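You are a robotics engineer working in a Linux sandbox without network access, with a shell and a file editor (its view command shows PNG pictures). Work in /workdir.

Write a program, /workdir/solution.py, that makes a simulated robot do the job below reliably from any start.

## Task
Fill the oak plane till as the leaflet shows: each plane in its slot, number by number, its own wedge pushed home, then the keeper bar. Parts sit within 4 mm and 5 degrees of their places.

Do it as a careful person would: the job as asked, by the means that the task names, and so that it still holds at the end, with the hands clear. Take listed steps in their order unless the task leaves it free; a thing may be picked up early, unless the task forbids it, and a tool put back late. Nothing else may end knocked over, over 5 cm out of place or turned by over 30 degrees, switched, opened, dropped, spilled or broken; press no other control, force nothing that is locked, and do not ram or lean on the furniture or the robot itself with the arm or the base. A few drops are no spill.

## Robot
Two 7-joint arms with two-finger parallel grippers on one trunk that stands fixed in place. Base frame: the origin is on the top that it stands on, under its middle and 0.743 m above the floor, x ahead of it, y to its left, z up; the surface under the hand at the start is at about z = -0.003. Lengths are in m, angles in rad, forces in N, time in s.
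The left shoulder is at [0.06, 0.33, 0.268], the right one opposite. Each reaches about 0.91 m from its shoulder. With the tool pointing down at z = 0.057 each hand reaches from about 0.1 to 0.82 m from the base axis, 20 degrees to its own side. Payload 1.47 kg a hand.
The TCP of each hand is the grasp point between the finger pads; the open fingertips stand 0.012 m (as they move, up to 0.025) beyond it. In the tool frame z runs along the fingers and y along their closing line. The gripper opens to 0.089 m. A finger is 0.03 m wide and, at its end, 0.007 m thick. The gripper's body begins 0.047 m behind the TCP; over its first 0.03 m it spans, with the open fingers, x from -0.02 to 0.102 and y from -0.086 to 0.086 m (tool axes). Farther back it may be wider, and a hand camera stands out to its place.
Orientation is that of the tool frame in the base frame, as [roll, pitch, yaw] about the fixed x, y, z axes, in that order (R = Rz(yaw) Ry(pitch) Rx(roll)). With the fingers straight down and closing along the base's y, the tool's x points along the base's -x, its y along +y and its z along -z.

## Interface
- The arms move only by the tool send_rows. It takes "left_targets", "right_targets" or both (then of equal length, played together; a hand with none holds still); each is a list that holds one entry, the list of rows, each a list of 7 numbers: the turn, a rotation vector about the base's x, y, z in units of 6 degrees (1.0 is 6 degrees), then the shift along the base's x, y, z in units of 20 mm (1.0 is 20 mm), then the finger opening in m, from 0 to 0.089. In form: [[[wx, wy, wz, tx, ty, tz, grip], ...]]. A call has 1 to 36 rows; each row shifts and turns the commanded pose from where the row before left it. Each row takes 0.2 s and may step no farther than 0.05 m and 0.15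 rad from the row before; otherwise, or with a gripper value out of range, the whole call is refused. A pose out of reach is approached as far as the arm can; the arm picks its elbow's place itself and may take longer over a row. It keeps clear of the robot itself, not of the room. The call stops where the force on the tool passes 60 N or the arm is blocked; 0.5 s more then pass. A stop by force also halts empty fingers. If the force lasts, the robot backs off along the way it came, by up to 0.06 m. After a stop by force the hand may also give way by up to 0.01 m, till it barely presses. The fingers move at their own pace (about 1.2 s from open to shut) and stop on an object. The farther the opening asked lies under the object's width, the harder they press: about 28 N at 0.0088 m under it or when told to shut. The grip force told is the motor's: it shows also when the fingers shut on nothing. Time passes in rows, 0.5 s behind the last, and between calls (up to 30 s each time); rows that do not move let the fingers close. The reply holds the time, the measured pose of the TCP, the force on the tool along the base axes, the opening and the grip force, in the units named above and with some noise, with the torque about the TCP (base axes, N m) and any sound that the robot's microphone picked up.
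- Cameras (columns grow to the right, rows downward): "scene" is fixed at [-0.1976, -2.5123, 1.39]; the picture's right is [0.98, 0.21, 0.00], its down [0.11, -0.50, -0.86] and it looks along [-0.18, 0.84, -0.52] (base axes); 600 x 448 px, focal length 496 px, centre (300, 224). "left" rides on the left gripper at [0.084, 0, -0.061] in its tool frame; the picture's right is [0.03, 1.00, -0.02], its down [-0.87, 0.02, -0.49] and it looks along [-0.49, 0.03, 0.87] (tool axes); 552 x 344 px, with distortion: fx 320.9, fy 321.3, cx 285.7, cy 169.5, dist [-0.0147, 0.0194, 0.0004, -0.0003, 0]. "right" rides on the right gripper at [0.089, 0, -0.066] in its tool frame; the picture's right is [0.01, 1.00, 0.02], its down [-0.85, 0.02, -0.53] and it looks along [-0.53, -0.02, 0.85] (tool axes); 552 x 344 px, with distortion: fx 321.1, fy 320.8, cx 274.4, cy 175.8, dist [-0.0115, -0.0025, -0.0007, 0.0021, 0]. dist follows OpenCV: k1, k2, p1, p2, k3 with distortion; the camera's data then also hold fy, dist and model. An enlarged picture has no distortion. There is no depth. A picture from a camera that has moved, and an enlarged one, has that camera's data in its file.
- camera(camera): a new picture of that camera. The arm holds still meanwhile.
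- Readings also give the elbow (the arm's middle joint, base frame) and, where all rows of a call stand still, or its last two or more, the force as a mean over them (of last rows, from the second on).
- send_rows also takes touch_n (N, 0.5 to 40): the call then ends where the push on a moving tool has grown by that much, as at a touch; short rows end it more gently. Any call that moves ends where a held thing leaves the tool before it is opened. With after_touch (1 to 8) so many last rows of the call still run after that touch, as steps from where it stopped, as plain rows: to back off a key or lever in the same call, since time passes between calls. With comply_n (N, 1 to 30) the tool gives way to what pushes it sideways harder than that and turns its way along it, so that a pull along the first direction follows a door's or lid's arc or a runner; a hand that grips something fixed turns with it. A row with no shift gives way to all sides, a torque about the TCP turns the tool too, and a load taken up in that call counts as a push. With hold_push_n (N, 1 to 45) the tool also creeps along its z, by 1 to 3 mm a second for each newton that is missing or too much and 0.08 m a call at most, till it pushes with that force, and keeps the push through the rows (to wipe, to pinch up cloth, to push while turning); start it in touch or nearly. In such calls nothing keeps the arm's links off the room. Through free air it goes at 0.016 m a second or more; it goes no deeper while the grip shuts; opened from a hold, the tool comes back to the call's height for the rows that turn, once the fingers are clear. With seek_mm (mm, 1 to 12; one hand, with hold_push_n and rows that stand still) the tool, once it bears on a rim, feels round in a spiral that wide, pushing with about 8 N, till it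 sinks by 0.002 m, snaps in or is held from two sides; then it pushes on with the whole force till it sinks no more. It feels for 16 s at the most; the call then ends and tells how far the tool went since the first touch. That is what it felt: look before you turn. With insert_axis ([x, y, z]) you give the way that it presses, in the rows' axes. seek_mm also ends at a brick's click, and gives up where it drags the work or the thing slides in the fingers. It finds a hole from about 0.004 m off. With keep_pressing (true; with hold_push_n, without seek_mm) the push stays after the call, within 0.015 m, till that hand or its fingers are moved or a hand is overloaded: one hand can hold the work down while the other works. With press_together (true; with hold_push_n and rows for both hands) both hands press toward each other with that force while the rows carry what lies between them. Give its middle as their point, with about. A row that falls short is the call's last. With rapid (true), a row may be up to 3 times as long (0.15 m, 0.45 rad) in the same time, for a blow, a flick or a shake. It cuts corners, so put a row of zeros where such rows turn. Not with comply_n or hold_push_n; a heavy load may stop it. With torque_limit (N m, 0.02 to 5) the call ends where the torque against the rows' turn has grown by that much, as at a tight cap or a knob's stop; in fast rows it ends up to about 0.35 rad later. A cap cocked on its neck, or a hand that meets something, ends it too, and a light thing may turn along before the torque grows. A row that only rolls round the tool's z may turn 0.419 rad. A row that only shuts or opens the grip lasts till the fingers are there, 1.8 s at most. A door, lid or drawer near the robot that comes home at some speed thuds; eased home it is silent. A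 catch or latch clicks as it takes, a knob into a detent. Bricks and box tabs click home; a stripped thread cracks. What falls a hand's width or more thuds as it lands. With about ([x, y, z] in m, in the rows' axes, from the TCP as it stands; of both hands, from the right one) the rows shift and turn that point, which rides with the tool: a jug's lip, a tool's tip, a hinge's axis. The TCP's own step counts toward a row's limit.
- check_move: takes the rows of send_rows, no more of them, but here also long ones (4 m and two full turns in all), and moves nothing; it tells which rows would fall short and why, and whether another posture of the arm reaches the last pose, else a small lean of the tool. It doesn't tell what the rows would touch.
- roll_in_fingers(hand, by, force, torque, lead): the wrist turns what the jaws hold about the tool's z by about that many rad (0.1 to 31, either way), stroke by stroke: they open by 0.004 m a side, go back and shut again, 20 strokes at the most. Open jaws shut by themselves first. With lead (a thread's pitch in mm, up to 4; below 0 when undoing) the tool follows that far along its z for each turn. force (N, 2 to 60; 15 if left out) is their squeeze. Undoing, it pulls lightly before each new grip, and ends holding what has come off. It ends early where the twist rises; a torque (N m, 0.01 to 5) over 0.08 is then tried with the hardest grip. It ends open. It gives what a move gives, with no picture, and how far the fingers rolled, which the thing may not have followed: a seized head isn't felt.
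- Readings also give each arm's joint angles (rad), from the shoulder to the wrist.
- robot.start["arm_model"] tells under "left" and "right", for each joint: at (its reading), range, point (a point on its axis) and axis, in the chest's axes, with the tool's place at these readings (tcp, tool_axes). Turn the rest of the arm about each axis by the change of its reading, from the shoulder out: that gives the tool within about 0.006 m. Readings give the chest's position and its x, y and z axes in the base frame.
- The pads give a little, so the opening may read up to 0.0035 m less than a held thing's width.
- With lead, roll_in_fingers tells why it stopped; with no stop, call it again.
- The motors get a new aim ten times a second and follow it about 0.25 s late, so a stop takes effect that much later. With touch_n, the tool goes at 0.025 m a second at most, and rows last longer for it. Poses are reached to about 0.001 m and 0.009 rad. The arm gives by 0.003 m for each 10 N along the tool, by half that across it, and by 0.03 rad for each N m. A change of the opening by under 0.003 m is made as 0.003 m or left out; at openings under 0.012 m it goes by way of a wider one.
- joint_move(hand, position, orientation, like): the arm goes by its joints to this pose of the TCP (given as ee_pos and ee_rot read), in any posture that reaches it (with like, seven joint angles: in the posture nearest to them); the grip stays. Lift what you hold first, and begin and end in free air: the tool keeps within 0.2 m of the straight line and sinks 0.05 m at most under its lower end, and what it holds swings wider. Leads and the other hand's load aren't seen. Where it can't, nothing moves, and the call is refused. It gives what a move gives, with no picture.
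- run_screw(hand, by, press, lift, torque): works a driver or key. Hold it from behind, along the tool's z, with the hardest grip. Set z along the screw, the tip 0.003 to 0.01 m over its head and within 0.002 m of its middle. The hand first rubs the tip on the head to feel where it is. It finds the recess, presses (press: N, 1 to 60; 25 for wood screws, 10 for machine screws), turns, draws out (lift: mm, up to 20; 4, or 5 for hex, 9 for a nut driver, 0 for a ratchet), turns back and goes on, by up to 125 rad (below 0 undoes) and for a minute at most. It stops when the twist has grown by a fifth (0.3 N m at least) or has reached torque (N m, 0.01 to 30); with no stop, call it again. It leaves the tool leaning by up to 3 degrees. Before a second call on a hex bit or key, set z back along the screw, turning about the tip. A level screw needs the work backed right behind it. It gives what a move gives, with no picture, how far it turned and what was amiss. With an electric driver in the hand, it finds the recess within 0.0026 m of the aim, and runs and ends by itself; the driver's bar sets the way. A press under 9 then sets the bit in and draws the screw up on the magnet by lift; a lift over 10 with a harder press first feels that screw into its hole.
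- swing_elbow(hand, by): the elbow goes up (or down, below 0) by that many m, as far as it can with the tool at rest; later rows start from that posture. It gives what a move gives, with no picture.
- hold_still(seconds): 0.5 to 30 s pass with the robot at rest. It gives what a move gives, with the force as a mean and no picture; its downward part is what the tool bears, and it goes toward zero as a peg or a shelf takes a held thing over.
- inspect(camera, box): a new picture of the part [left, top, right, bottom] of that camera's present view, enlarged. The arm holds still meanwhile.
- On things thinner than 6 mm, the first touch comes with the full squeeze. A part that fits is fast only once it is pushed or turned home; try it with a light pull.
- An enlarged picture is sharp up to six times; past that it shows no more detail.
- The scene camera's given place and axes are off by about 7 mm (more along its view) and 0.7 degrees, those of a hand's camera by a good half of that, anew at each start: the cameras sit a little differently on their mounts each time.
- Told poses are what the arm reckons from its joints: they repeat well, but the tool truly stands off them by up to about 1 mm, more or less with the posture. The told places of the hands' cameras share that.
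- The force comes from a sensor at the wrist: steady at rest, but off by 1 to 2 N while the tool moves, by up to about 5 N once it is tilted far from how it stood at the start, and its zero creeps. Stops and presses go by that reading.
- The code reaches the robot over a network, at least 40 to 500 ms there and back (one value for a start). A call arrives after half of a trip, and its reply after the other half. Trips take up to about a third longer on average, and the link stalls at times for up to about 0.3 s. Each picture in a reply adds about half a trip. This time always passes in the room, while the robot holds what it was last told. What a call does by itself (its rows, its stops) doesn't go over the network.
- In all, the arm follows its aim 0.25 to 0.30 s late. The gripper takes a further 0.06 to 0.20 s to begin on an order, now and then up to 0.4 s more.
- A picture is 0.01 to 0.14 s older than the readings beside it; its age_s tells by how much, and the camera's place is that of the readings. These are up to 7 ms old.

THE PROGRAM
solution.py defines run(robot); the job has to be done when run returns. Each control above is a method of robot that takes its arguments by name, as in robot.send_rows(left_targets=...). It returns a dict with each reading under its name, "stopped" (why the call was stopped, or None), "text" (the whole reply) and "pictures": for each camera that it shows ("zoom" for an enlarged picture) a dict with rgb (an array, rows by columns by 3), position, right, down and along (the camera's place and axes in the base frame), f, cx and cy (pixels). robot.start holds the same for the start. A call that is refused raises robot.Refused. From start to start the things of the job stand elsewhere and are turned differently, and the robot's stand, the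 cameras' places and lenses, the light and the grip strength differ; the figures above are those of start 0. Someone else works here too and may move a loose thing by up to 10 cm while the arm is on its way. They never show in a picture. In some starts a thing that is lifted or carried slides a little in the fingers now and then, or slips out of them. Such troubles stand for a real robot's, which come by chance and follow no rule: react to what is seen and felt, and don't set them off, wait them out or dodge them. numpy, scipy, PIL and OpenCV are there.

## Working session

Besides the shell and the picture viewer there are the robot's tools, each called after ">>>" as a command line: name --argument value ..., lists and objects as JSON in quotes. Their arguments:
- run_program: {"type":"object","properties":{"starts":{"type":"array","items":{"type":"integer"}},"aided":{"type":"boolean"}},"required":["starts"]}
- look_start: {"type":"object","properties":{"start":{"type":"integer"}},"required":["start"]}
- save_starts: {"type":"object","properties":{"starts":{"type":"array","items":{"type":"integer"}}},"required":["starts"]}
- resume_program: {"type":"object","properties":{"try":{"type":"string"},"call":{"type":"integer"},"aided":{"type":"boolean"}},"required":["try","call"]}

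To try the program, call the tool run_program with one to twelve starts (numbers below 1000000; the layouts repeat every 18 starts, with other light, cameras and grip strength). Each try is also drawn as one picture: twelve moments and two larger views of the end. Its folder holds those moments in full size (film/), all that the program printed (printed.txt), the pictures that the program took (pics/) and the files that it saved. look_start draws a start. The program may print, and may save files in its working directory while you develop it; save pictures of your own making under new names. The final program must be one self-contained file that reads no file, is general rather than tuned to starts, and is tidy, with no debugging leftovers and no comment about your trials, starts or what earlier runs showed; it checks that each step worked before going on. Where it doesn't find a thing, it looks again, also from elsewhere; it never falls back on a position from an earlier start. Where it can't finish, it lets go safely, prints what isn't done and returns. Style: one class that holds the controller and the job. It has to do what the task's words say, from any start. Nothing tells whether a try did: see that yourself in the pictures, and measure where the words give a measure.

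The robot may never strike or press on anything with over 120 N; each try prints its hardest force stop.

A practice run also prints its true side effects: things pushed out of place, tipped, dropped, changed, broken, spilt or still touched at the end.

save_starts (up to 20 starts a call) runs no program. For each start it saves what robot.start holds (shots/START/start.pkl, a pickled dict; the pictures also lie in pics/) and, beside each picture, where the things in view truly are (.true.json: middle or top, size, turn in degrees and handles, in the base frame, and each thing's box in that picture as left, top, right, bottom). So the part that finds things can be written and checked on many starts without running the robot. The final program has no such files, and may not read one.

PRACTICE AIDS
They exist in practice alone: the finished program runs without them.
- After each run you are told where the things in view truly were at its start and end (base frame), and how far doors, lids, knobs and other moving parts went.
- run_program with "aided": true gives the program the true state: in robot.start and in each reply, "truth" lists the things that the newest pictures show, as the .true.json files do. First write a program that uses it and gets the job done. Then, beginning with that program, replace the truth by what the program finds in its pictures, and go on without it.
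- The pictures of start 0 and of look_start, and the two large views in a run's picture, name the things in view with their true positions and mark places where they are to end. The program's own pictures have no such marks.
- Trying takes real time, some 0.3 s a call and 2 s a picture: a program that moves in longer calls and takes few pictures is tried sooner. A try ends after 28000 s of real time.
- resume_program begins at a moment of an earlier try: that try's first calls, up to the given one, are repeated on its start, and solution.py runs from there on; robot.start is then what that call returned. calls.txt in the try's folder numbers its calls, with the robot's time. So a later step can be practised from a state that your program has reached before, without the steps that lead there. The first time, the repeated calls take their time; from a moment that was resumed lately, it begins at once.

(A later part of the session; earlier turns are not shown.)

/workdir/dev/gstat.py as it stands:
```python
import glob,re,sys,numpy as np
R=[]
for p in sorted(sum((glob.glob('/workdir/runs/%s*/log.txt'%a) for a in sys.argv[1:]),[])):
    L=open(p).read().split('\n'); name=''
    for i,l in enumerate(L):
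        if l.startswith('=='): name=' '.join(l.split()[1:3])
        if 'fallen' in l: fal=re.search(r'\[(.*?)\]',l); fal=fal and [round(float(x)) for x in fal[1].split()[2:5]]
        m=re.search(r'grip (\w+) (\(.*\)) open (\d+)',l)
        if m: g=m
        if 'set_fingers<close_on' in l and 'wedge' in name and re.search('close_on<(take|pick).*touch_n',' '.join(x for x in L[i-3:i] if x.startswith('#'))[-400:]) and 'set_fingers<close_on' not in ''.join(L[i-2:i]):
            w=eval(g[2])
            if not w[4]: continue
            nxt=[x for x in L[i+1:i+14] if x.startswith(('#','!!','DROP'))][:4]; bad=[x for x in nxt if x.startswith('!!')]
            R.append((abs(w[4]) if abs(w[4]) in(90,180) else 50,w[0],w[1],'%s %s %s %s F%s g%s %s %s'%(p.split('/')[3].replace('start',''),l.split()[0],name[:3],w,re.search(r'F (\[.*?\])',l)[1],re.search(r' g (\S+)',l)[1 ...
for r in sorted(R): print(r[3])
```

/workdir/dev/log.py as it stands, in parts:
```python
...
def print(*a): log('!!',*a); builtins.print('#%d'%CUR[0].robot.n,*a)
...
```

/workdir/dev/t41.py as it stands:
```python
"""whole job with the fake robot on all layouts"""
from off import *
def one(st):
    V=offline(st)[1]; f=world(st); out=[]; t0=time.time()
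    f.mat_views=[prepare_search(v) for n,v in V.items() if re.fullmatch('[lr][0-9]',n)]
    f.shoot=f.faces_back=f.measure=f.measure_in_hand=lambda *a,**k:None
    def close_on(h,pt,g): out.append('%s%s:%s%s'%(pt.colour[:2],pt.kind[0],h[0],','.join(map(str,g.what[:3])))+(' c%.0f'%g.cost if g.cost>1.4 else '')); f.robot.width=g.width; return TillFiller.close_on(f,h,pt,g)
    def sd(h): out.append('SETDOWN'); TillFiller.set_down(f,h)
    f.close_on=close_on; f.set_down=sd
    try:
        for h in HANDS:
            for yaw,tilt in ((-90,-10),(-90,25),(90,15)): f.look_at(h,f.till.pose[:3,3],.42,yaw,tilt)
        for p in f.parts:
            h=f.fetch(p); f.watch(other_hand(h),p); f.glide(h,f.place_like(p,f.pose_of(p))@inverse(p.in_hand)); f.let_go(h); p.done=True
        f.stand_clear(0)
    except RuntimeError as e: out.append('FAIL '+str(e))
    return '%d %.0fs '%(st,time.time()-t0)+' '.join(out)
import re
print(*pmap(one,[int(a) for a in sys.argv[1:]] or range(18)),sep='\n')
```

```bash
cd /workdir && cat src/d_seeing.py
```

```text
    # ------------------------------------------------------------ measuring

    def eye(self, hand):
        return self.tool(hand) @ self.mounts[hand] @ self.camera_errors[hand]

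    def camera_of(self, view):
        return view.told @ self.camera_errors[view.hand]

    def shoot(self, hand, around=None, margin=0.012):
        """A picture from a hand's camera, enlarged to the points around, if any are given."""
        if around is None:
            picture = self.robot.camera(camera=hand)["pictures"][hand]
        else:
            lens = self.robot.start["pictures"][hand]
            size = np.array(lens["rgb"].shape[1::-1])
            points = apply(inverse(self.eye(hand)), around)
            low, high = (((points[:, :2] + side) / points[:, 2:].clip(0.01) * lens["f"] + (lens["cx"], lens["cy"]))
                         for side in (-margin, margin))
            low = low.min(0).clip(0, size - 60)
            frame_box = np.r_[low, high.max(0).clip(low + 60, size)].astype(int).tolist()
            picture = self.robot.inspect(camera=hand, box=frame_box)["pictures"]["zoom"]
        return self.view_of(hand, picture)

    def view_of(self, hand, picture):
        tool = told_pose(picture) @ inverse(self.mounts[hand])
        other = other_hand(hand)
        return make_view(picture, hand=hand, fingers=[(tool, self.gap(hand)), (self.tool(other), self.gap(other))])

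    def vantage(self, hand, point, distance, yaw, tilt):
        """The tool pose from which the camera sees a point, tilted from straight down along yaw."""
        mount = self.mounts[hand]
        rotation = pointing(yaw, tilt + 5 * DEG - np.arctan2(-mount[0, 2], mount[2, 2]))
        return frame(point - distance * pointing(yaw, tilt)[:, 2] - rotation @ mount[:3, 3], rotation)

    def aim_camera(self, hand, point, distance, yaw, tilt):
        """Aims an empty hand's camera at a point, about from that distance and these angles (degrees)."""
        ways = itertools.product((0, 0.06, 0.12), (0, 20, -20, 40, -40, 65, -65, 90, -90, 180), (0, -12, 12, -25, 25))
        ways = sorted(ways, key=lambda way: way[0] / 0.05 + min(abs(way[1]) / 20, 3.5) + abs(way[2]) / 10)
        self.travel(hand, (self.vantage(hand, point, distance + farther, (yaw + aside) * DEG, (tilt + lower) * DEG)
                           for farther, aside, lower in ways))
        self.set_fingers(hand, WIDE_OPEN)

    def look_at(self, hand, point, distance, yaw, tilt):
        self.park(other_hand(hand))
        self.aim_camera(hand, point, distance, yaw, tilt)

    def nearest_hand(self, point):
        return "left" if point[1] > 0.11 else "right"

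    def pose_of(self, thing):
        """A thing's pose, be it at rest or in a hand."""
        for hand in HANDS:
            if self.held[hand] is thing:
                return self.tool(hand) @ thing.in_hand
        return thing.pose

    def middle_of(self, thing):
        return apply(self.pose_of(thing), thing.shape.middle)

    def outline_of(self, thing):
        return apply(self.pose_of(thing), thing.shape.points)

    def distance_to(self, thing, points):
        return clearance(apply(inverse(self.pose_of(thing)), points), thing.shape.solids)

    def forget(self, thing):
        """Drops a pose that no longer holds, and keeps only where to begin looking."""
        if thing is self.till or thing.done:
            self.till.near = self.middle_of(self.till)
        elif thing.pose is not None:
            thing.near, thing.pose = self.middle_of(thing), None

    def move_till(self, pose):
        """Takes a new pose of the till, along with all that sits in it."""
        change = pose @ inverse(self.till.pose)
        for thing in self.things:
            if thing.done or thing is self.till:
                thing.pose = change @ thing.pose

    def screens(self, view, target=None):
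        """The solids that may hide the target in a view, with their poses in the camera's frame."""
        to_camera = inverse(self.camera_of(view))
        screens = [(finger_solids(opening), to_camera @ tool) for tool, opening in view.fingers]
        for thing in self.things:
            if thing is not target and thing.pose is not None:
                pose = to_camera @ self.pose_of(thing)
                if in_picture(view, project(view, apply(pose, thing.shape.points))).any():
                    screens.append((thing.shape.solids, pose))
        return screens

    def fit(self, thing, guess, views, spread, pivot=None, searches=1, reaches=(4, 2.5, 1.5, 1)):
        """Fits a thing's pose to views, the till's along with the planes that sit in it.

        The spread (mm, degrees) is in the axes of the pivot.
        """
        pivot = level(apply(guess, thing.shape.middle), heading(guess)) if pivot is None else pivot
        members = [(thing, guess)] + [(plane, guess @ inverse(thing.pose) @ plane.pose)
                                      for plane in self.planes if plane.done and thing is self.till]
        setups = [(view, member.shape, inverse(self.camera_of(view)) @ pivot, inverse(pivot) @ pose,
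                   self.screens(view, member)) for view in views for member, pose in members]

        def place(change):
            motion = nudge(change)
            return [(view, shape, seen @ motion @ local, screens) for view, shape, seen, local, screens in setups]

        change = align(place, np.array(spread) * np.repeat([MM, DEG], 3), reaches, searches)
        share, amount = support(place(change))
        pose = pivot @ nudge(change) @ inverse(pivot) @ guess
        return Record(pose=pose, share=share, amount=amount, evidence=share * amount / (amount + 8))

    def measure(self, thing, views, spread):
        """Takes a resting thing's pose anew from views, which have to show it about where it was.

        A wedge's long edges fit also where it has slid lengthwise, so such slides are tried as well.
        """
        found = self.fit(thing, thing.pose, views, spread)
        for slide in (10, -10, 20, -20) if thing.kind == "wedge" else ():
            found = better(found, self.fit(thing, thing.pose @ frame([slide * MM, 0, 0]), views, spread))
        if found.share < SURE:
            wider = np.multiply(spread, (4, 4, 1, 1, 1, 3))
            found = better(found, self.fit(thing, thing.pose, views, wider, searches=2))
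        if found.share < SEEN[thing.kind]:
            self.forget(thing)
            raise RuntimeError(f"the {thing.name} isn't where it was")
        if thing is self.till:
            self.move_till(found.pose)
        thing.pose = found.pose

    def faces_back(self, plane, pose, views):
        """Whether the mortise and side holes show that a plane's heel is where the pose has its toe."""
        half, (x, z), evidence = PLANE_WIDTHS[plane.index] / 2, ESCAPEMENT, 0.0
        holes = [((np.mean(MORTISE), 0, PLANE_HEIGHT), (5, 2, 0), UP)]
        holes += [((x, side * half, z), (6, 0, 6), (0, side, 0)) for side in (1, -1)]
        for view, (middle, size, normal) in itertools.product(views, holes):
            hole = middle + np.array(list(itertools.product((-1, 0, 1), repeat=3))) * size
            beside = [hole * [0, 1, 1] + [along, 0, 0] for along in (42, -42)]
            spots = np.array([hole, hole * [-1, 1, 1], *beside]) * self.unit
            sight = apply(inverse(pose), self.camera_of(view)[:3, 3]) - spots[0, 0]
            colours, seen = self.seen_at(view, apply(pose, spots), self.screens(view, plane))
            if sight @ normal > 0.25 * norm(sight) and seen[:2].all() and seen[2:].any():
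                tones = np.log(colours + 5)
                here, mirrored = norm(tones[:2] - np.median(tones[2:][seen[2:]], axis=0)).mean(1)
                evidence += mirrored - here
        return evidence > 0.2

    def register(self, view, thing):
        """Corrects a view's camera so that it shows a thing exactly where that is taken to be."""
        found = self.fit(thing, thing.pose, [view], (0.8, 0.8, 0.5, 0.1, 0.1, 0.2), searches=0, reaches=(2, 1.2, 0.7))
        view.told = thing.pose @ inverse(found.pose) @ view.told

    def measure_in_hand(self, hand, views):
        """Finds how a part sits in the fingers, between which it may slide and pitch."""
        part, tool, best = self.held[hand], self.tool(hand), None
        for play, pitch in ((2, 0), (6, 0), (12, 0), (12, 25), (12, -25)):
            guess = tool @ frame(rotation=turn([0, pitch * DEG, 0])) @ part.in_hand
            found = self.fit(part, guess, views, (play, 0.8, play, 0.3, play, 0.3), tool, 1 + play // 4, (2, 1.2, 0.7))
            best = better(best or found, found)
            if best.share > SURE and play > 2:
                break
        if best.share < SEEN[part.kind]:
            raise RuntimeError(f"the {part.name} has shifted too far in the fingers")
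        part.in_hand = inverse(tool) @ best.pose

    def calibrate_on_fingers(self, hand):
        """Finds where a camera truly sits from pictures of the fingertips, and returns these."""
        half = self.gap(hand) / 2
        views = [self.shoot(hand, apply(self.tool(hand), [[0.008, y, 0.002]]), 0.028) for y in (half, -half)]
        fingers = finger_shape(self.gap(hand))

        def place(start, shift=0):
            return [(view, fingers, inverse(self.mounts[hand] @ frame(start + shift)), []) for view in views]

        starts = np.array(list(itertools.product((-6, 0, 6), (-6, 0, 6), (-18, -9, 0, 9, 18)))) * MM
        shifts = [start + align(partial(place, start), [0.003] * 3, (2, 1, 0.6, 0.4), searches=1) for start in starts]
        self.camera_errors[hand] = frame(max(shifts, key=lambda shift: support(place(shift), 0.3)[0]))
        return views

    def calibrate_on_till(self, finger_views, till_views):
        """Finds the cameras' errors, the common scale and the height of the top, all at once."""
        fingers = finger_shape(self.gap("left"))
        screens = [self.screens(view, self.till) for view in till_views]

        def unpack(change):
            errors, tills = {}, {}
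            for hand, own in zip(HANDS, change[2:].reshape(2, 10)):
                errors[hand] = self.camera_errors[hand] @ nudge(own)
                tills[hand] = self.till.pose @ level(own[6:9] + change[0] * UP, own[9])
            return errors, tills, 1 + change[1]

        def place(change):
            errors, tills, growth = unpack(change)
            placed = [(view, fingers, inverse(self.mounts[view.hand] @ errors[view.hand]), []) for view in finger_views]
            for view, hiding in zip(till_views, screens):
                pose = inverse(view.told @ errors[view.hand]) @ tills[view.hand] @ np.diag([growth] * 3 + [1])
                placed.append((view, self.till.shape, pose, hiding))
            return placed

        spread = [0.005, 0.03] + 2 * ([0.001] * 3 + [0.005] * 3 + [0.003, 0.003, 0.0001, 0.01])
        change = align(place, spread, (6, 4, 3, 2, 1.5, 1))
        self.camera_errors, tills, growth = unpack(change)
        self.top += change[0]
        self.till.pose = tills["left"]
        self.set_scale(self.scale * growth)
        return support(place(change)[len(finger_views):])[0]
```

```bash
cd /workdir && cat src/e_finding.py
```

```text
    # ------------------------------------------------------------ finding

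    def seen_at(self, view, points, screens):
        """The colours that a view shows at points of the base frame, and which of them it sees."""
        local = apply(inverse(self.camera_of(view)), points)
        seen = unobstructed(view, local.reshape(-1, 3), screens).reshape(points.shape[:-1])
        return sample(view.image, project(view, local)), seen

    def find_wall(self, views, bearings):
        """The upright plane over the line where the green mat ends, in one of these directions."""
        along, out = np.meshgrid(np.arange(-0.7, 0.7, 0.02), np.arange(0.4, 1.0, 0.002), indexing="ij")
        screens, best = [self.screens(view, self.till) for view in views], (-1, None)
        for bearing in bearings:
            pose = level([0, 0, self.top], bearing)
            points, score = apply(pose, np.dstack([out, along, 0 * out])), 0
            for view, hiding in zip(views, screens):
                colours, seen = self.seen_at(view, points, hiding)
                seen = cv2.erode(seen.astype(np.uint8), np.ones((1, 15))) > 0
                green = np.where(seen, cv2.blur(greenness(colours), (11, 1)), np.nan)
                beyond = np.fmax.accumulate(green[:, ::-1], axis=1)[:, ::-1]
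                score += np.nansum((green[:, :-12] - beyond[:, 12:]).clip(-0.1, 0.1), axis=0)
            if score.max() > best[0]:
                best = (score.max(), -np.r_[pose[:3, 0], out[0, score.argmax() + 6]])
        return best[1]

    def bare(self, points):
        """Whether some picture has shown green mat under each of these points."""
        points, likeness = np.c_[points[:, :2], np.full(len(points), self.top)], np.zeros(len(points))
        for view in self.mat_views:
            pixels = project(view, apply(inverse(self.camera_of(view)), points))
            likeness = np.maximum(likeness, view.likeness["mat"][cells(view, pixels)] * in_picture(view, pixels))
        return (likeness > 0.4).all()

    def mask(self, view, target):
        """Marks as free the pixels that show neither the fingers nor, roughly, another known thing."""
        view.free = np.ones(view.image.shape[:2], np.float32)
        to_camera = inverse(self.camera_of(view))
        tool, opening = view.fingers[0]
        bodies = [apply(tool, edges[:, 0]) for edges, _ in finger_boxes(opening)]
        bodies += [apply(self.pose_of(thing), thing.shape.lines[:, 0]) for thing in self.parts + [self.leaflet]
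                   if thing is not target and thing.pose is not None]
        for points in bodies:
            outline = cv2.convexHull(project(view, apply(to_camera, points)).clip(-5000, 5000).astype(np.int32))
            cv2.fillConvexPoly(view.free, outline, 0)
        view.free[[0, -1]] = view.free[:, [0, -1]] = 0

    def possible(self, thing, poses):
        """The poses in which a thing is within reach and clear of the walls, the robot and other things."""
        if thing is self.leaflet:
            poses = poses[(poses[:, 0, 0] > 0) & (norm(poses[:, :3, 3] - self.till.pose[:3, 3]) < 0.35)]
        points = carried(poses, as_spheres(thing.shape.core[:8]))
        columns = [self.arms[hand].point[0, :2] for hand in HANDS] + [MAST]
        clear = (self.room(points, [thing], -OVERHANG) > -3 * MM) & (norm(points[..., None, :2] - columns).min(2) > 0.05)
        above = (poses[:, 2, :3] @ thing.shape.lines[:, 0].T).min(1) + poses[:, 2, 3] > self.top - 5 * MM
        return poses[above & (clear & (points[..., 0] > 0) & (points[..., 0] < REACH)).all(1)]

    def vote(self, votes, thing, poses, views, doubt):
        """The share of the votes that each pose gets in all views; doubt counts against little evidence."""
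        got, due = np.hstack([sum(votes(view, inverse(self.camera_of(view)) @ some, thing) for view in views)
                              for some in np.array_split(poses, len(poses) // 2000 + 1)])
        return got / (due + doubt)

    def best_voted(self, thing, poses, views, count):
        """The possible poses that agree best with the colours and edges of the views, best first."""
        poses = self.possible(thing, poses[self.vote(tint_votes, thing, poses, views, 3) > 0.25])
        scores = 0.5 * self.vote(tint_votes, thing, poses, views, 3) + self.vote(edge_votes, thing, poses, views, 15)
        return poses[np.argsort(-scores)[:count]]

    def candidates(self, thing, views, rests, spread):
        """Fitted poses at which the thing may rest in the views, each with a score, best first."""
        step, poses, fits = max(thing.shape.size) / 40, [], []
        for view in views:
            self.mask(view, thing)
            for rest in rests:
                own = poses_on_lines(view, self.camera_of(view), thing.shape, rest, step)
                poses.append(self.best_voted(thing, own, [view], (100 + 200 // len(rests)) * (len(own) // 15000 + 1)))
        poses = self.best_voted(thing, np.vstack(poses), views, 1000)
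        while len(poses) and len(fits) < 5:
            fits.append(self.rate(thing, poses[0], views, spread))
            poses = poses[norm(carried(poses - poses[0], as_spheres(thing.shape.core[:8]))).max(1) > 0.012]
        return sorted(fits, key=lambda found: -found.score)

    def rate(self, thing, guess, views, spread):
        """Fits a thing to the views that show it, and scores the fit by its edges and colour."""
        views = [view for view in views if self.vote(tint_votes, thing, guess[None], [view], 1)[0] > 0]
        found = self.fit(thing, guess, views, spread, searches=1 + bool(spread[3]), reaches=(3, 2, 1.5))
        found.tint = self.vote(tint_votes, thing, found.pose[None], views, 3)[0] if views else 0
        found.thing, found.score = thing, found.evidence + 0.5 * found.tint
        if thing.kind == "plane" and self.faces_back(thing, found.pose, views):
            found.pose = self.fit(thing, found.pose @ ABOUT, views, spread, searches=0, reaches=(2, 1.5)).pose
        return found

    def best_find(self, thing, views, rests, spread=STANDING.spread, needed=FOUND):
        """The best pose for a thing in the views, or None."""
        fits = [found for found in self.candidates(thing, views, rests, spread)
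                if found.score > needed and len(self.possible(thing, found.pose[None]))]
        return fits[0] if fits else None

    def rests(self, part, lie):
        """A part's poses over the origin for these ways of lying."""
        faces = [turn([0, pitch * DEG, 0]) @ turn([roll * DEG, 0, 0]) for roll in lie.rolls for pitch in lie.pitches
                 if part.kind != "keeper" or -90 < roll <= 90]
        return [frame((self.top + height * self.unit - (part.shape.points @ face[2]).min()) * UP, face)
                for face in faces for height in lie.heights]

    def find_lying(self, part, views, lie):
        return self.best_find(part, views, self.rests(part, lie), lie.spread)

    def find_parts(self, parts, views, lie):
        """Finds parts in the views, the clearest first, so that none takes another's place."""
        for part in parts:
            self.forget(part)
        finds = [self.find_lying(part, views, lie) for part in parts]
        while any(finds):
            *finds, found = sorted(filter(None, finds), key=lambda found: found.score)
            if len(self.possible(found.thing, found.pose[None])):
                found.thing.pose = found.pose
            else:
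                finds.append(self.find_lying(found.thing, views, lie))

    def find_fallen(self, part, views):
        """Finds a part that may lie on any face or lean on something."""
        self.forget(part)
        found = self.find_lying(part, views, FALLEN)
        if not found or found.share < 0.75:
            loosened = found and self.rate(part, found.pose, views, LEANING.spread)
            for other in filter(None, (loosened, self.find_lying(part, views, LEANING))):
                found = other if not found or other.score > found.score + 0.04 else found
        part.pose = found.pose if found else None

    def search_view(self, point, distance, yaw, tilt):
        hand = self.nearest_hand(point)
        self.look_at(hand, point, distance, yaw, tilt)
        view = prepare_search(self.shoot(hand))
        self.mat_views = self.mat_views[:7] + self.mat_views[7:][-12:] + [view]
        return view

    def overview(self, attempt):
        """Pictures of the whole top from high above; each attempt looks from other places."""
        x, wall = 0.35 + 0.06 * ((attempt + 1) % 3 - 1), self.walls[0]
        ys = np.linspace(-0.41, (wall[3] + 0.17 - x * wall[0]) / wall[1], 7)
        return [self.search_view(np.array([x, y, self.top]), 0.43, -90, 4 * (attempt % 4))
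                for y in [*ys[ys <= 0.11][::-1], *ys[ys > 0.11][::-1]]]

    def close_views(self, point):
        """Near pictures of a place on the top, from three sides."""
        return [self.search_view(np.r_[point[:2], self.top + 0.02], 0.3, yaw, tilt)
                for yaw, tilt in ((-90, 25), (-90, -15), (180, 25))]

    def find_loose_parts(self, views):
        """Finds all parts that are still to go in; the small wedges take a second, nearer look."""
        self.find_parts(self.planes + [self.keeper], views, STANDING)
        self.find_parts(self.wedges, views, SHELVED)
        points, near = np.array([self.middle_of(wedge) for wedge in self.wedges if wedge.pose is not None]), []
        while len(points):
            neighbours = norm(points[:, None] - points) < 0.11
            group = neighbours[neighbours.sum(1).argmax()]
            near += self.close_views(points[group].mean(0))
            points = points[~group]
        if near:
            self.find_parts(self.wedges, near, SHELVED)

    def check_neighbours(self, part, views):
        """Measures the loose parts around a fallen one anew; any that it knocked away is looked for."""
        for other in self.parts:
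            if other is not part and other.pose is not None and not other.done:
                if norm((self.outline_of(other) - part.near)[:, :2]).min() < 0.1:
                    try:
                        self.measure(other, views, STANDING.spread)
                    except RuntimeError:
                        self.find_fallen(other, views)

    def find_again(self, part, attempt):
        """Looks for a part in its place if it was near that, around where it was last, then over the whole top.

        What the fingers have missed twice may be something else, so then it is looked for everywhere.
        """
        near, place = None if part.misses == 2 else part.near, apply(self.places(part)[0], part.shape.middle)
        if near is None or norm(near - place) < 0.08:
            hand = HANDS[attempt % 2]
            self.park(other_hand(hand))
            self.watch(hand, part)
            self.inspect_place(hand, part)
        if part.pose is None and near is not None:
            views = self.close_views(near)
            self.check_neighbours(part, views)
            self.find_fallen(part, views)
        if part.pose is None:
            self.find_fallen(part, self.overview(attempt))
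        if part.pose is None:
            part.near = None
            raise RuntimeError(f"the {part.name} is nowhere to be seen")
        if not self.is_in(part) and not self.has_entered(part):
            if near is None or norm((self.middle_of(part) - near)[:2]) > 0.07:
                self.find_fallen(part, self.close_views(self.middle_of(part)))
        if part.pose is None:
            raise RuntimeError(f"the {part.name} is nowhere to be seen")

    def check_till(self):
        """Measures the till from both sides, and sees that all that was put in still sits there."""
        views = []
        for hand, yaw in zip(HANDS, (-90, 90)):
            self.look_at(hand, self.middle_of(self.till), 0.42, heading(self.till.pose) / DEG + yaw, 25)
            views.append(self.shoot(hand, self.outline_of(self.till)))
        self.measure(self.till, views, (2, 2, 0.2, 0, 0, 0.7))
        self.till.near = None
        for part in self.parts:
            if part.done and self.fit(part, part.pose, views, (0.5, 0.5, 0.5, 0, 0, 0.2), searches=0).share < 0.45:
                part.done = False
                self.forget(part)

    def search_till(self, attempt):
        """Looks for the till over the whole top: for the last plane in it, if it holds any."""
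        views, mark = self.overview(attempt), [self.till, *(plane for plane in self.planes if plane.done)][-1]
        group, rest = [(thing, thing.pose) for thing in self.things if thing.done or thing is self.till], mark.pose
        for thing, _ in group:
            thing.pose = None
        found = self.best_find(mark, views, [frame(rest[2, 3] * UP)], needed=0.5)
        for thing, pose in group:
            thing.pose = found.pose @ inverse(rest) @ pose if found else pose

    def find_till_again(self, attempt):
        try:
            self.check_till()
        except RuntimeError:
            self.search_till(attempt)
            self.check_till()

    def survey(self, attempt):
        """Finds the walls, the till, the leaflet and the parts, and calibrates the cameras."""
        if not self.walls:
            self.first_views = [prepare_search(self.view_of(hand, self.robot.start["pictures"][hand])) for hand in HANDS]
            self.finger_views = [view for hand in HANDS for view in self.calibrate_on_fingers(hand)]
            self.walls = [self.find_wall(self.first_views, np.arange(78, 103) * DEG)]
        views, ground = self.overview(attempt), frame(self.top * UP)
        sizes = [ground @ np.diag([growth] * 3 + [1]) for growth in np.arange(0.9, 1.12, 0.025) / self.scale]
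        till = self.best_find(self.till, views, sizes, needed=0.5)
        if not till:
            raise RuntimeError("the till isn't to be seen")
        self.set_scale(self.scale * norm(till.pose[:3, 0]))
        self.till.pose = level([*till.pose[:2, 3], self.top], heading(till.pose))
        leaflet = self.best_find(self.leaflet, views + self.first_views, [ground], needed=0.5)
        if not leaflet:
            raise RuntimeError("the till's leaflet isn't to be seen")
        self.leaflet.pose = leaflet.pose
        self.walls = [self.find_wall(views + self.first_views, heading(self.till.pose) + (side + np.arange(-2, 3)) * DEG)
                      for side in (90, 0)]
        till_views = []
        for hand in HANDS:
            for yaw, tilt in ((-90, -10), (-90, 25), (90, 15)):
                self.look_at(hand, self.till.pose[:3, 3], 0.42, yaw, tilt)
                till_views.append(self.shoot(hand, self.outline_of(self.till)))
        if self.calibrate_on_till(self.finger_views, till_views) < 0.4:
            raise RuntimeError("the pictures of the till don't agree")
        self.find_loose_parts(views)
```

```bash
cd /workdir && sed -n 240,415p src/f_job.py
```

```text
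                touched = self.glide(hand, moved(start, -0.01 * bears * UP), 0.002, touch_n=4)
                if bears and touched:
                    self.glide(hand, moved(self.aims[hand], -14 * GIVE * UP), 0.002)
                if bears == bool(touched):
                    self.glide(hand, moved(self.aims[hand], shift * (1 + 0.01 / norm(shift))), touch_n=12 + 8 * bears)
                    part.pose = moved(lying, shift)
                self.glide(hand, moved(self.aims[hand], 0.05 * UP - 0.005 * shift / norm(shift)))
                self.shunned[hand].append(start)
                if part.pose is not lying:
                    return

    def make_room(self, part):
        """Sets a loose neighbour aside if that leaves room for the fingers, and else shifts the part itself."""
        points = self.outline_of(part)
        loose = [other for other in self.missing() if other is not part and other.pose is not None]
        gaps = [self.distance_to(other, points).min() for other in loose]
        near = [loose[k] for k in np.argsort(gaps)[:2] if gaps[k] < 0.025]
        for group in filter(None, (near[:1], near[1:], near, near[::-1])):
            with imagining(group, None):
                helps = self.plan_pick(part)
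            plan = helps and not group[0].misses and self.plan_pick(group[0])
            if plan:
                self.take(group[0], plan)
                return self.set_down(plan.hand)
        return self.shove(part)

    def close_on(self, hand, part, grip):
        """Brings the open fingers round a part from just outside and shuts them; gives the force in free air."""
        grasp = self.pose_of(part) @ grip.entry
        outside = moved(grasp, 0.04 * way_out(grasp))
        least, most = 0.99 * grip.width - MM, 1.01 * grip.width + MM
        if grip.loose or (part.kind == "wedge" and grip.roll % 180):
            least, most = 5 * MM, grip.width + 5 * MM
        self.move(hand, outside, rest=3)
        unloaded = self.force(hand)
        if not self.glide(hand, grasp, touch_n=6) or close(self.tool(hand), grasp, 4, 2):
            self.set_fingers(hand, 0)
            if least < self.gap(hand) + 0.2 * MM < most + 1.5 * MM * any(self.held.values()):
                part.in_hand = inverse(self.tool(hand)) @ grasp @ inverse(grip.pose)
                part.in_hand[1, 3] = inverse(grip.pose)[1, 3]
                self.held = {hand: part, other_hand(hand): None}
                return unloaded
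            self.set_fingers(hand, grip.opening)
        self.glide(hand, outside)
        if not any(self.held.values()):
            self.forget(part)
        raise RuntimeError(f"the fingers didn't get round the {part.name}")

    def holds_on_rest(self, hand, wedge):
        """Poses of shut fingers just over a ridge of the rest, beside a wedge that the other hand takes.

        Each comes with the legs that lead to a pose farther out along the fingers.
        """
        pose, body = self.pose_of(wedge), self.body(hand, 0)
        around = np.array(list(itertools.product((-0.008, 0.008), (-0.008, 0.008), (0,))))
        for ridge, along in itertools.product((1.5, -1.5, 2.5, -2.5, 3.5, -3.5, 0.5, -0.5), (38, 18, 58)):
            tips = np.r_[apply(pose, [along * self.unit, ridge * GROOVE_PITCH * MM, 0])[:2], self.top + 2 * REST_TOP * MM]
            if any(self.bare(point[None]) for point in tips + around):
                continue
            for aside, ahead, yaw in itertools.product((15, 0, 25, 35), (0, 20, -20, 35, -35), (0, 180, 90, -90)):
                lean = turn(-np.sign(ridge) * aside * DEG * pose[:3, 0]) @ turn(ahead * DEG * pose[:3, 1])
                rotation = lean @ pointing(heading(pose) + yaw * DEG)
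                over = frame(tips - fingertip(0) * rotation[:, 2], rotation)
                if self.stance(hand, moved(over, -0.005 * UP), body):
                    legs = self.route(hand, self.joints(hand), moved(over, -0.07 * rotation[:, 2]), body)
                    if legs:
                        yield over, legs

    def raise_from_rest(self, hand, down, unloaded):
        """Raises a wedge a little and tells whether it came alone; if it bears its rest's weight, lowers it again."""
        self.move(hand, moved(self.aims[hand], 0.02 * UP), rest=4)
        alone = (unloaded - self.force(hand))[2] < 0.8
        if not alone:
            self.glide(hand, down, 0.002, touch_n=7)
        return alone

    def draw_out(self, hand, hold, unloaded):
        """Pulls steadily at a tight wedge until it gives, while the other hand's shut fingers hold the rest down."""
        other, (over, legs), down = other_hand(hand), hold, self.aims[hand]
        self.set_fingers(other, 0)
        if not self.follow(other, legs):
            return
        if not self.glide(other, over, touch_n=6) and self.glide(other, moved(over, -0.022 * UP), 0.002, touch_n=5):
            self.glide(other, moved(self.aims[other], 18 * GIVE * (over[:3, 2] - UP)), 0.002, touch_n=36)
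            for out in (moved(down, lift * UP) for lift in (0.014, 0.022)):
                self.send(hand, [*between(self.aims[hand], out, 0.002)[1:], out, out, out])
                for _ in range(30):
                    if (unloaded - self.force(hand))[2] > 1.5:
                        self.note(hand, self.robot.hold_still(seconds=15), out)
            self.glide(other, moved(self.aims[other], 0.015 * (UP - over[:3, 2])), 0.003)
        self.glide(other, legs[-1].goal)
        self.park(other)

    def pick(self, part):
        """Takes a part and gives the plan that it followed; where the fingers keep missing it, makes room."""
        plan = (part.misses < 3 or part.tight) and self.plan_pick(part)
        if not plan:
            part.misses = 0
            if not part.tight:
                self.make_room(part)
            self.forget(part)
            raise RuntimeError(f"there was no room to hold the {part.name}")
        self.take(part, plan)
        return plan

    def take(self, part, plan):
        """Measures a part from just above, grips it and lifts it."""
        hand = plan.hand
        self.set_fingers(hand, plan.grip.opening)
        if not self.follow(hand, plan.legs):
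            raise RuntimeError(f"the {hand} arm can't get at the {part.name}")
        view = self.shoot(hand, self.outline_of(part))
        self.measure(part, [view], (3, 3, 0.5, 0, 0, 2))
        if part.kind == "plane" and self.faces_back(part, part.pose, [view]):
            part.pose = part.pose @ ABOUT
            raise RuntimeError(f"the {part.name} lies the other way round")
        part.tried.append(plan)
        part.misses += 1
        unloaded, down = self.close_on(hand, part, plan.grip), self.aims[hand]
        if plan.hold:
            self.draw_out(hand, plan.hold, unloaded)
        stuck = part.kind == "wedge" and not self.raise_from_rest(hand, down, unloaded)
        part.tight = stuck and not plan.grip.roll
        if stuck:
            self.let_go(hand)
            raise RuntimeError(f"the {part.name} sticks in its rest")
        self.move(hand, moved(down, LIFT * UP))
        part.misses = 0

    def let_go(self, hand):
        """Opens the fingers a little and draws them away from a part that is borne otherwise."""
        part = self.held[hand]
        if part:
            part.pose, self.held[hand] = self.pose_of(part), None
        self.set_fingers(hand, self.gap(hand) + 7 * MM)
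        self.glide(hand, moved(self.aims[hand], 0.06 * way_out(self.aims[hand])))

    def can_take(self, taker, part, pose, grip, giving):
        """Whether a hand can take a part at a pose from the other arm at the joint angles giving, and go on with it."""
        giver, grasp, body = other_hand(taker), pose @ grip.pose, self.body(taker, grip.opening)
        with self.supposing(giver, giving):
            legs = (self.stance(taker, grasp, body, [part])
                    and self.route(taker, self.joints(taker), moved(grasp, 0.08 * way_out(grasp)), body))
            last = legs and self.line(taker, legs[-1].joints, grasp, body, [part])
        with self.supposing(giver, self.posture(giver, self.parking(giver)[0])):
            return last and last.joints[5] > 1.5 * LEAST_WRIST_BEND and self.way_on(taker, last.joints, part, grip)

    def meetings(self, giver, part, grip):
        """Poses of a held part in mid air, near and low ones first, each with a grip for the other hand.

        Grips with which that hand can put the part in come first.
        """
        here, taker = self.middle_of(part), other_hand(giver)
        spots = itertools.product((0.3, 0.38, 0.46), np.arange(-0.3, 0.45, 0.1), self.top + np.array([0.12, 0.19, 0.26]))
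        spots = sorted(spots, key=lambda spot: norm(spot - here) + spot[2])
        others = list(itertools.islice(self.partners(part, grip), 40))
        direct = [other for other in others if self.reachable_place(taker, part, other)]
        for some, spot, yaw in itertools.product((direct[:10], others[::3]), spots, (0, 180, 35, -35, 145, -145)):
            for roll in {other.roll for other in some}:
                slant = turn([-(grip.roll / 2 if abs(grip.roll) == 90 else 1.5 * roll) * DEG, 0, 0])
                pose = level(spot, yaw * DEG) @ frame(rotation=slant) @ frame(-part.shape.middle)
                giving = self.stance(giver, pose @ inverse(part.in_hand), self.present_body(giver))
                taking = giving and next((other for other in some if other.roll == roll
                                          and self.can_take(taker, part, pose, other, giving.joints)), None)
                if taking:
                    yield pose, taking

    def hand_over(self, giver, grip):
        """Passes a part that lay on its side to the other hand; gives that hand and its grip."""
        part, taker = self.held[giver], other_hand(giver)
        for pose, other in self.meetings(giver, part, grip):
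            self.park(taker)
            self.set_fingers(taker, other.opening)
            grasp = pose @ other.pose
            if self.go(giver, pose @ inverse(part.in_hand)) and self.go(taker, moved(grasp, 0.08 * way_out(grasp))):
                self.measure_in_hand(giver, [self.shoot(hand, self.outline_of(part)) for hand in HANDS])
```

```bash
cd /workdir && ls dev/src_047 && python3 dev/build.py && awk 'length>120 {print FILENAME":"FNR": "length": "$0}' src/*.py; python3 - <<'E'
import ast,re,collections
s=open('/workdir/solution.py').read()
t=ast.parse(s)
names=collections.Counter(re.findall(r'[A-Za-z_]\w*',s))
for n in t.body:
    if isinstance(n,ast.Assign):
        for x in n.targets:
            if isinstance(x,ast.Name) and names[x.id]<2: print('unused const',x.id)
    if isinstance(n,ast.FunctionDef) and names[n.name]<2: print('unused fn',n.name)
    if isinstance(n,ast.ClassDef):
        for m in n.body:
            if isinstance(m,ast.FunctionDef) and ('self.'+m.name) not in s and m.name not in('__init__','run'): print('unused method',m.name)
for f in ast.walk(t):
    if isinstance(f,ast.FunctionDef):
        loads={x.id for x in ast.walk(f) if isinstance(x,ast.Name) and isinstance(x.ctx,ast.Load)}
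        stores={x.id for x in ast.walk(f) if isinstance(x,ast.Name) and isinstance(x.ctx,ast.Store)}|{a.arg for a in f.args.args}
        u=[x for x in stores-loads if not x.startswith('_') and x!='self']
        if u: print('unused local',f.name,u)
attrs_set={x.attr for x in ast.walk(t) if isinstance(x,ast.Attribute) and isinstance(x.ctx,ast.Store)}|{k.arg for c in ast.walk(t) if isinstance(c,ast.Call) and getattr(c.func,'id','')=='Record' for k in c.keywords if k.arg}
attrs_get={x.attr for x in ast.walk(t) if isinstance(x,ast.Attribute) and isinstance(x.ctx,ast.Load)}
print('unread attrs',attrs_set-attrs_get)
E
python3 -m pyflakes solution.py 2>&1 | head; grep -n "what" dev/log.py dev/t31.py dev/t41.py dev/stress.py dev/resume.py dev/gstat.py
```

```text
a_geometry.py
b_pictures.py
c_arms.py
d_seeing.py
e_finding.py
f_job.py
2145 lines
src/a_geometry.py:58: 121:          "head": ({2: 0, 12: 1, 32: 1.5, 45: 2.5}, {15: 0, 13: 0.7, 9: 2, 6: 3.5}, {0: 0, 15: 2, -15: 2, 30: 3, -30: 3}),
src/a_geometry.py:93: 123: LEANING = Record(rolls=range(-150, 181, 30), pitches=(0, 8, -8, 20, -20), heights=(0, REST_TOP), spread=(2, 2, 4, 8, 4, 1))
src/b_pictures.py:16: 121:         maps = cv2.initUndistortRectifyMap(lens, np.array(picture["dist"]), None, lens, image.shape[1::-1], cv2.CV_32FC1)
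src/c_arms.py:112: 127:         distances = [centres[..., 2] - self.top + 3 * MM] + [centres @ wall[:3] - wall[3] - wall_margin for wall in self.walls]
src/c_arms.py:190: 128:         for bow, spin in itertools.product((0, -0.07, -0.14, 0.07), (short_way, short_way - np.copysign(2 * np.pi, short_way))):
src/e_finding.py:54: 121:         clear = (self.room(points, [thing], -OVERHANG) > -3 * MM) & (norm(points[..., None, :2] - columns).min(2) > 0.05)
src/e_finding.py:233: 121:             self.first_views = [prepare_search(self.view_of(hand, self.robot.start["pictures"][hand])) for hand in HANDS]
src/e_finding.py:247: 121:         self.walls = [self.find_wall(views + self.first_views, heading(self.till.pose) + (side + np.arange(-2, 3)) * DEG)
src/f_job.py:60: 206:                 grips.append(Record(pose=pose, entry=pose, width=width, opening=min(width + 14 * MM, WIDE_OPEN), along=along, depth=depth * self.unit, roll=roll, what=(along, lean, depth, round(yaw), roll),
src/f_job.py:61: 124:                                     final=final, loose=loose, cost=alongs[along] + depths[depth] + leans[lean] + 3 * loose))
src/f_job.py:97: 122:                 tries = sum(close(grip.pose, plan.grip.pose, *like) for plan in part.tried for like in ((4, 5), (15, 25)))
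src/f_job.py:164: 123:         for direct, hand in sorted(itertools.product((True, False), HANDS), key=lambda way: dislikes[way[1]] - 2 * way[0]):
src/f_job.py:179: 122:         for distance, quarter in itertools.product((0.04, 0.08, 0.13, 0.2), range(4) if self.lies_flat(part) else (0, 2)):
src/f_job.py:296: 122:             tips = np.r_[apply(pose, [along * self.unit, ridge * GROOVE_PITCH * MM, 0])[:2], self.top + 2 * REST_TOP * MM]
src/f_job.py:393: 121:         spots = itertools.product((0.3, 0.38, 0.46), np.arange(-0.3, 0.45, 0.1), self.top + np.array([0.12, 0.19, 0.26]))
unread attrs {'what', 'amount'}
python3.13: No module named pyflakes
dev/log.py:89:        r=super().plan_pick(*a); log('   grip',*((r.hand,r.grip.what,'open %.0f cost %.1f'%((r.grip.opening-r.grip.width)*1e3,r.cost)) if r else ['NONE'])); return r
dev/t31.py:14:    def close_on(h,pt,g): say("close",pt.name,h,g.what,'cost %.1f'%g.cost,six(f.pose_of(pt)@g.entry)); f.robot.width=g.width; return TillFiller.close_on(f,h,pt,g)
dev/t41.py:7:    def close_on(h,pt,g): out.append('%s%s:%s%s'%(pt.colour[:2],pt.kind[0],h[0],','.join(map(str,g.what[:3])))+(' c%.0f'%g.cost if g.cost>1.4 else '')); f.robot.width=g.width; return TillFiller.close_on(f,h,pt,g)
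```

```bash
cd /workdir && cat dev/ed.py && cat dev/log.py | cut -c1-260
```

```text
def sub(p,*pairs):
    p='/workdir/'+p; s=open(p).read()
    for a,b in zip(pairs[::2],pairs[1::2]):
        assert s.count(a)==1,(p,a[:70],s.count(a)); s=s.replace(a,b)
    open(p,'w').write(s)
def cut(p,a,b,new):
    p='/workdir/'+p; s=open(p).read(); assert s.count(a)==1,(a,s.count(a)); i=s.index(a); j=s.index(b,i) if b else len(s); open(p,'w').write(s[:i]+new+s[j:])
A,B,C,D,E,F=('src/%s.py'%n for n in('a_geometry','b_pictures','c_arms','d_seeing','e_finding','f_job'))
import pickle,time,sys,traceback
np.set_printoptions(precision=1,suppress=True,linewidth=220)
import builtins,re
LOG=open('log.txt','w',buffering=1)
def log(*a): LOG.write(re.sub(r'\[ ','[',re.sub(r' +',' ',' '.join(map(str,a)))).replace(', ',',')+'\n')
def print(*a): log('!!',*a); builtins.print('#%d'%CUR[0].robot.n,*a)
CUR=[None]
NAMES={'oak plane till':'oak till','leaflet':'paper leaflet','keeper bar':'oak keeper'}
def extra(rep): return [f'{q}:{v}' for q,v in rep.items() if not re.match('left_|right_|chest|stopped|text|clock|pictures|truth|(left|right) joints allow',q)]
def stop(rep): return 'STOP '+re.sub(r'stopped in |\(\w+ hand\)|; the commanded pose.*','',rep['stopped']).replace('the force on the tool changed by as much as was asked','touch')[:200] if rep['stopped'] else ''
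def where(k=2):
    f=sys._getframe(2); n=[]
    while f and len(n)<k:
        if f.f_code.co_name not in('send','glide','follow','move','travel','run','<module>','call','<lambda>','<listcomp>','<genexpr>') and f.f_code.co_name not in n: n.append(f.f_code.co_name)
        f=f.f_back
    return '<'.join(n)
def six(T): return np.r_[T[:3,3]*1e3,Rotation.from_matrix(T[:3,:3]).as_euler('xyz',degrees=True)]
class Spy:
    def __init__(s,r): s.r=r; s.start=r.start; s.Refused=r.Refused; s.n=0; s.truth={}; s.note(r.start)
    def note(s,rep):
        for o in rep.get('truth',[]):
            name=NAMES.get(o['name'],o['name']); p=s.truth.get(name)
            if p and 'centre' in p and 'centre' in o and (np.abs(np.subtract(p['centre'],o['centre'])).max()>.0015 or p.get('tilt')!=o.get('tilt')): log('  TRUE' if any(t and t.name==name for t in s.f.held.values()) else '  MOVED',name,o['centre'],o.get('yaw')
            s.truth[name]=dict(o,n=s.n)
    def __getattr__(s,k):
        def call(**a):
            try: rep=getattr(s.r,k)(**a)
            except s.Refused as e: s.n+=1; log('#%d'%s.n,k,'REFUSED',e); raise
            s.n+=1
            if k=='send_rows':
                h='left' if 'left_targets' in a else 'right'
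                log('#%d %.0fs'%(s.n,rep['clock']),h[0],where(),len(a[h+'_targets'][0]),{q:round(float(v)) for q,v in a.items() if 'targets' not in q and 'axis' not in q} or '',np.array(rep[h+'_ee_pos'])*1e3,np.degrees(rep[h+'_ee_rot']),'F',rep[h+'_contact_for
            elif k=='joint_move': log('#%d %.0fs'%(s.n,rep['clock']),a['hand'][0],'swing',where(),np.array(rep[a['hand']+'_ee_pos'])*1e3,'dq %.2f'%abs(np.subtract(rep[a['hand']+'_joint angles'],a['like'])).max(),'F',rep[a['hand']+'_contact_force'],'g %.1f'%(re
            elif k=='hold_still': log('#%d hold'%s.n,*[x for h in HANDS for x in (h[0],np.array(rep[h+'_ee_pos'])*1e3,rep.get(h+'_mean force',rep[h+'_contact_force']),'g %.1f'%(rep[h+'_gripper_width']*1e3))],stop(rep))
            elif k not in('camera','inspect'): log('#%d'%s.n,k,rep['stopped'])
            s.note(rep); return rep
        return call
class Logged(TillFiller):
    def __init__(s,robot): super().__init__(Spy(robot)); s.robot.f=s; CUR[0]=s; s.fits=[]
    def shoot(s,*a,**k):
        v=super().shoot(*a,**k); v.n=s.robot.n; s.fits=[]; return v
    def state(s):
        return dict(errors=s.camera_errors,scale=s.scale,top=s.top,walls=s.walls,poses={t.name:t.pose for t in s.things},in_hand={t.name:t.in_hand for t in s.things},done={t.name:t.done for t in s.things},near={t.name:t.near for t in s.things},
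                    held={h:t and t.name for h,t in s.held.items()},mounts=s.mounts,readings={k:v for k,v in s.readings.items() if k not in('pictures','text','truth')},truth=dict(s.robot.truth),openings=dict(s.openings),tried={t.name:list(t.tried) for t in s.t
    def keep(s,name,views,state=None,**k):
        pack=[dict({q:x for q,x in vars(v).items() if q in('focal','centre','told','hand','fingers','n')},jpg=cv2.imencode('.jpg',v.image.round().astype(np.uint8),[cv2.IMWRITE_JPEG_QUALITY,97,cv2.IMWRITE_JPEG_SAMPLING_FACTOR,cv2.IMWRITE_JPEG_SAMPLING_FACTOR_44
        pickle.dump(dict(views=pack,state=state or s.state(),**k),open(name+'.pkl','wb'))
    def error(s,thing,pose):
        o=s.robot.truth.get(thing.name)
        if not o or pose is None: return ''
        return 'ERR%s %s %.1f'%('' if o['n']==s.robot.n else '(old)',(apply(pose,thing.shape.middle)-o['centre'])@level([0,0,0],heading(pose))[:3,:3]*1e3,(heading(pose)/DEG-o.get('yaw',0)-90*(thing.kind in('till','leaflet'))-180*(thing.kind in('plane','wedge')
    def fit(s,thing,guess,views,spread,pivot=None,*a,**k):
        r=super().fit(thing,guess,views,spread,pivot,*a,**k); s.fits.append((r,thing,guess,views,spread,pivot,a,k)); return r
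    def show(s,tag,state,pose=None):
        if not s.fits: return
        r,thing,guess,views,spread,pivot,a,k=max([f for f in s.fits if f[1] is s.fits[-1][1]],key=lambda f:f[0].share+(pose is not None and np.allclose(f[0].pose,pose,atol=2e-4)))
        name='f%04d_%s'%(views[-1].n,thing.name.replace(' ','_'))
        log('   fit',name,tag,'share %.2f of %.0f'%(r.share,r.amount),'change',six(inverse(guess@frame(thing.shape.middle))@r.pose@frame(thing.shape.middle)),s.error(thing,r.pose))
        s.keep(name,views,state,thing=thing.name,guess=guess,spread=spread,pivot=pivot,result=r.pose,args=(a,k),tag=tag,truth=dict(s.robot.truth)); s.fits=[]
    def measure(s,*a,**k):
        st=s.state(); s.fits=[]
        try: return super().measure(*a,**k)
        finally: s.show(where(1),st)
    def register(s,view,thing):
        T=view.told; super().register(view,thing); M=thing.pose@frame(thing.shape.middle); log('    reg',view.hand[0],six(inverse(M)@view.told@inverse(T)@M),'%.2f of %.0f'%(s.fits[-1][0].share,s.fits[-1][0].amount)); s.fits=[]
    def measure_in_hand(s,hand,views):
        st=s.state(); part=s.held[hand]; s.fits=[]
        try: return super().measure_in_hand(hand,views)
        finally: s.show('in_hand',st,s.pose_of(part))
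    def inspect_place(s,hand,part):
        super().inspect_place(hand,part); s.show('seat',s.state())
        if part.pose is not None: log('   off place',six(inverse(s.place_like(part,part.pose)@frame(part.shape.middle))@part.pose@frame(part.shape.middle)))
    def best_find(s,thing,views,*a,**k):
        r=super().best_find(thing,views,*a,**k)
        log('   find',thing.name,' '.join('%.2f'%c.score for c in s.last_candidates),r and '-> %.2f (%.2f of %.0f; %.2f) %s %s'%(r.score,r.share,r.amount,r.tint,six(r.pose@np.diag([1/norm(r.pose[:3,0])]*3+[1])),s.error(thing,r.pose)))
        return r
    def candidates(s,*a,**k):
        s.last_candidates=super().candidates(*a,**k); return s.last_candidates
    def find_parts(s,parts,views,*a,**k):
        s.keep('v%04d_%s'%(s.robot.n,parts[0].name.replace(' ','_') if parts else ''),views,parts=[p.name for p in parts],args=(a,k)); return super().find_parts(parts,views,*a,**k)
    def calibrate_on_till(s,a,b):
        s.keep('c%04d'%s.robot.n,a+b); r=super().calibrate_on_till(a,b)
        log('   calibrated %.2f scale %.4f top %.1f'%(r,s.scale,s.top*1e3),*[six(e) for e in s.camera_errors.values()],s.error(s.till,s.till.pose),'walls',[round((s.till.pose[:3,3]@w[:3]-w[3])*1e3) for w in s.walls]); return r
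    def overview(s,*a):
        v=super().overview(*a); s.keep('o%04d'%s.robot.n,v+s.first_views); return v
    def install(s,part,*a):
        log('==',part.name,*a,'#%d'%s.robot.n); s.keep('s%04d'%s.robot.n,[]); return super().install(part,*a)
    def plan_pick(s,*a):
        r=super().plan_pick(*a); log('   grip',*((r.hand,r.grip.what,'open %.0f cost %.1f'%((r.grip.opening-r.grip.width)*1e3,r.cost)) if r else ['NONE'])); return r
    def find_fallen(s,part,views):
        s.keep('v%04d_fallen_%s'%(s.robot.n,part.name.replace(' ','_')),views,parts=[part.name]); t=time.time(); super().find_fallen(part,views); o=s.robot.truth.get(part.name,{})
        log('   fallen %.0fs'%(time.time()-t),part.pose is not None and six(part.pose@frame(part.shape.middle)),'true',o.get('centre'),o.get('yaw'),o.get('tilt'),o.get('foot_top_z'))
def run(robot):
    pickle.dump(robot.start,open('start.pkl','wb')); f=Logged(robot)
    try: f.run()
    except Exception: log(traceback.format_exc()); raise
    builtins.print('calls',f.robot.n,'clock %.0f'%f.readings['clock'])
```

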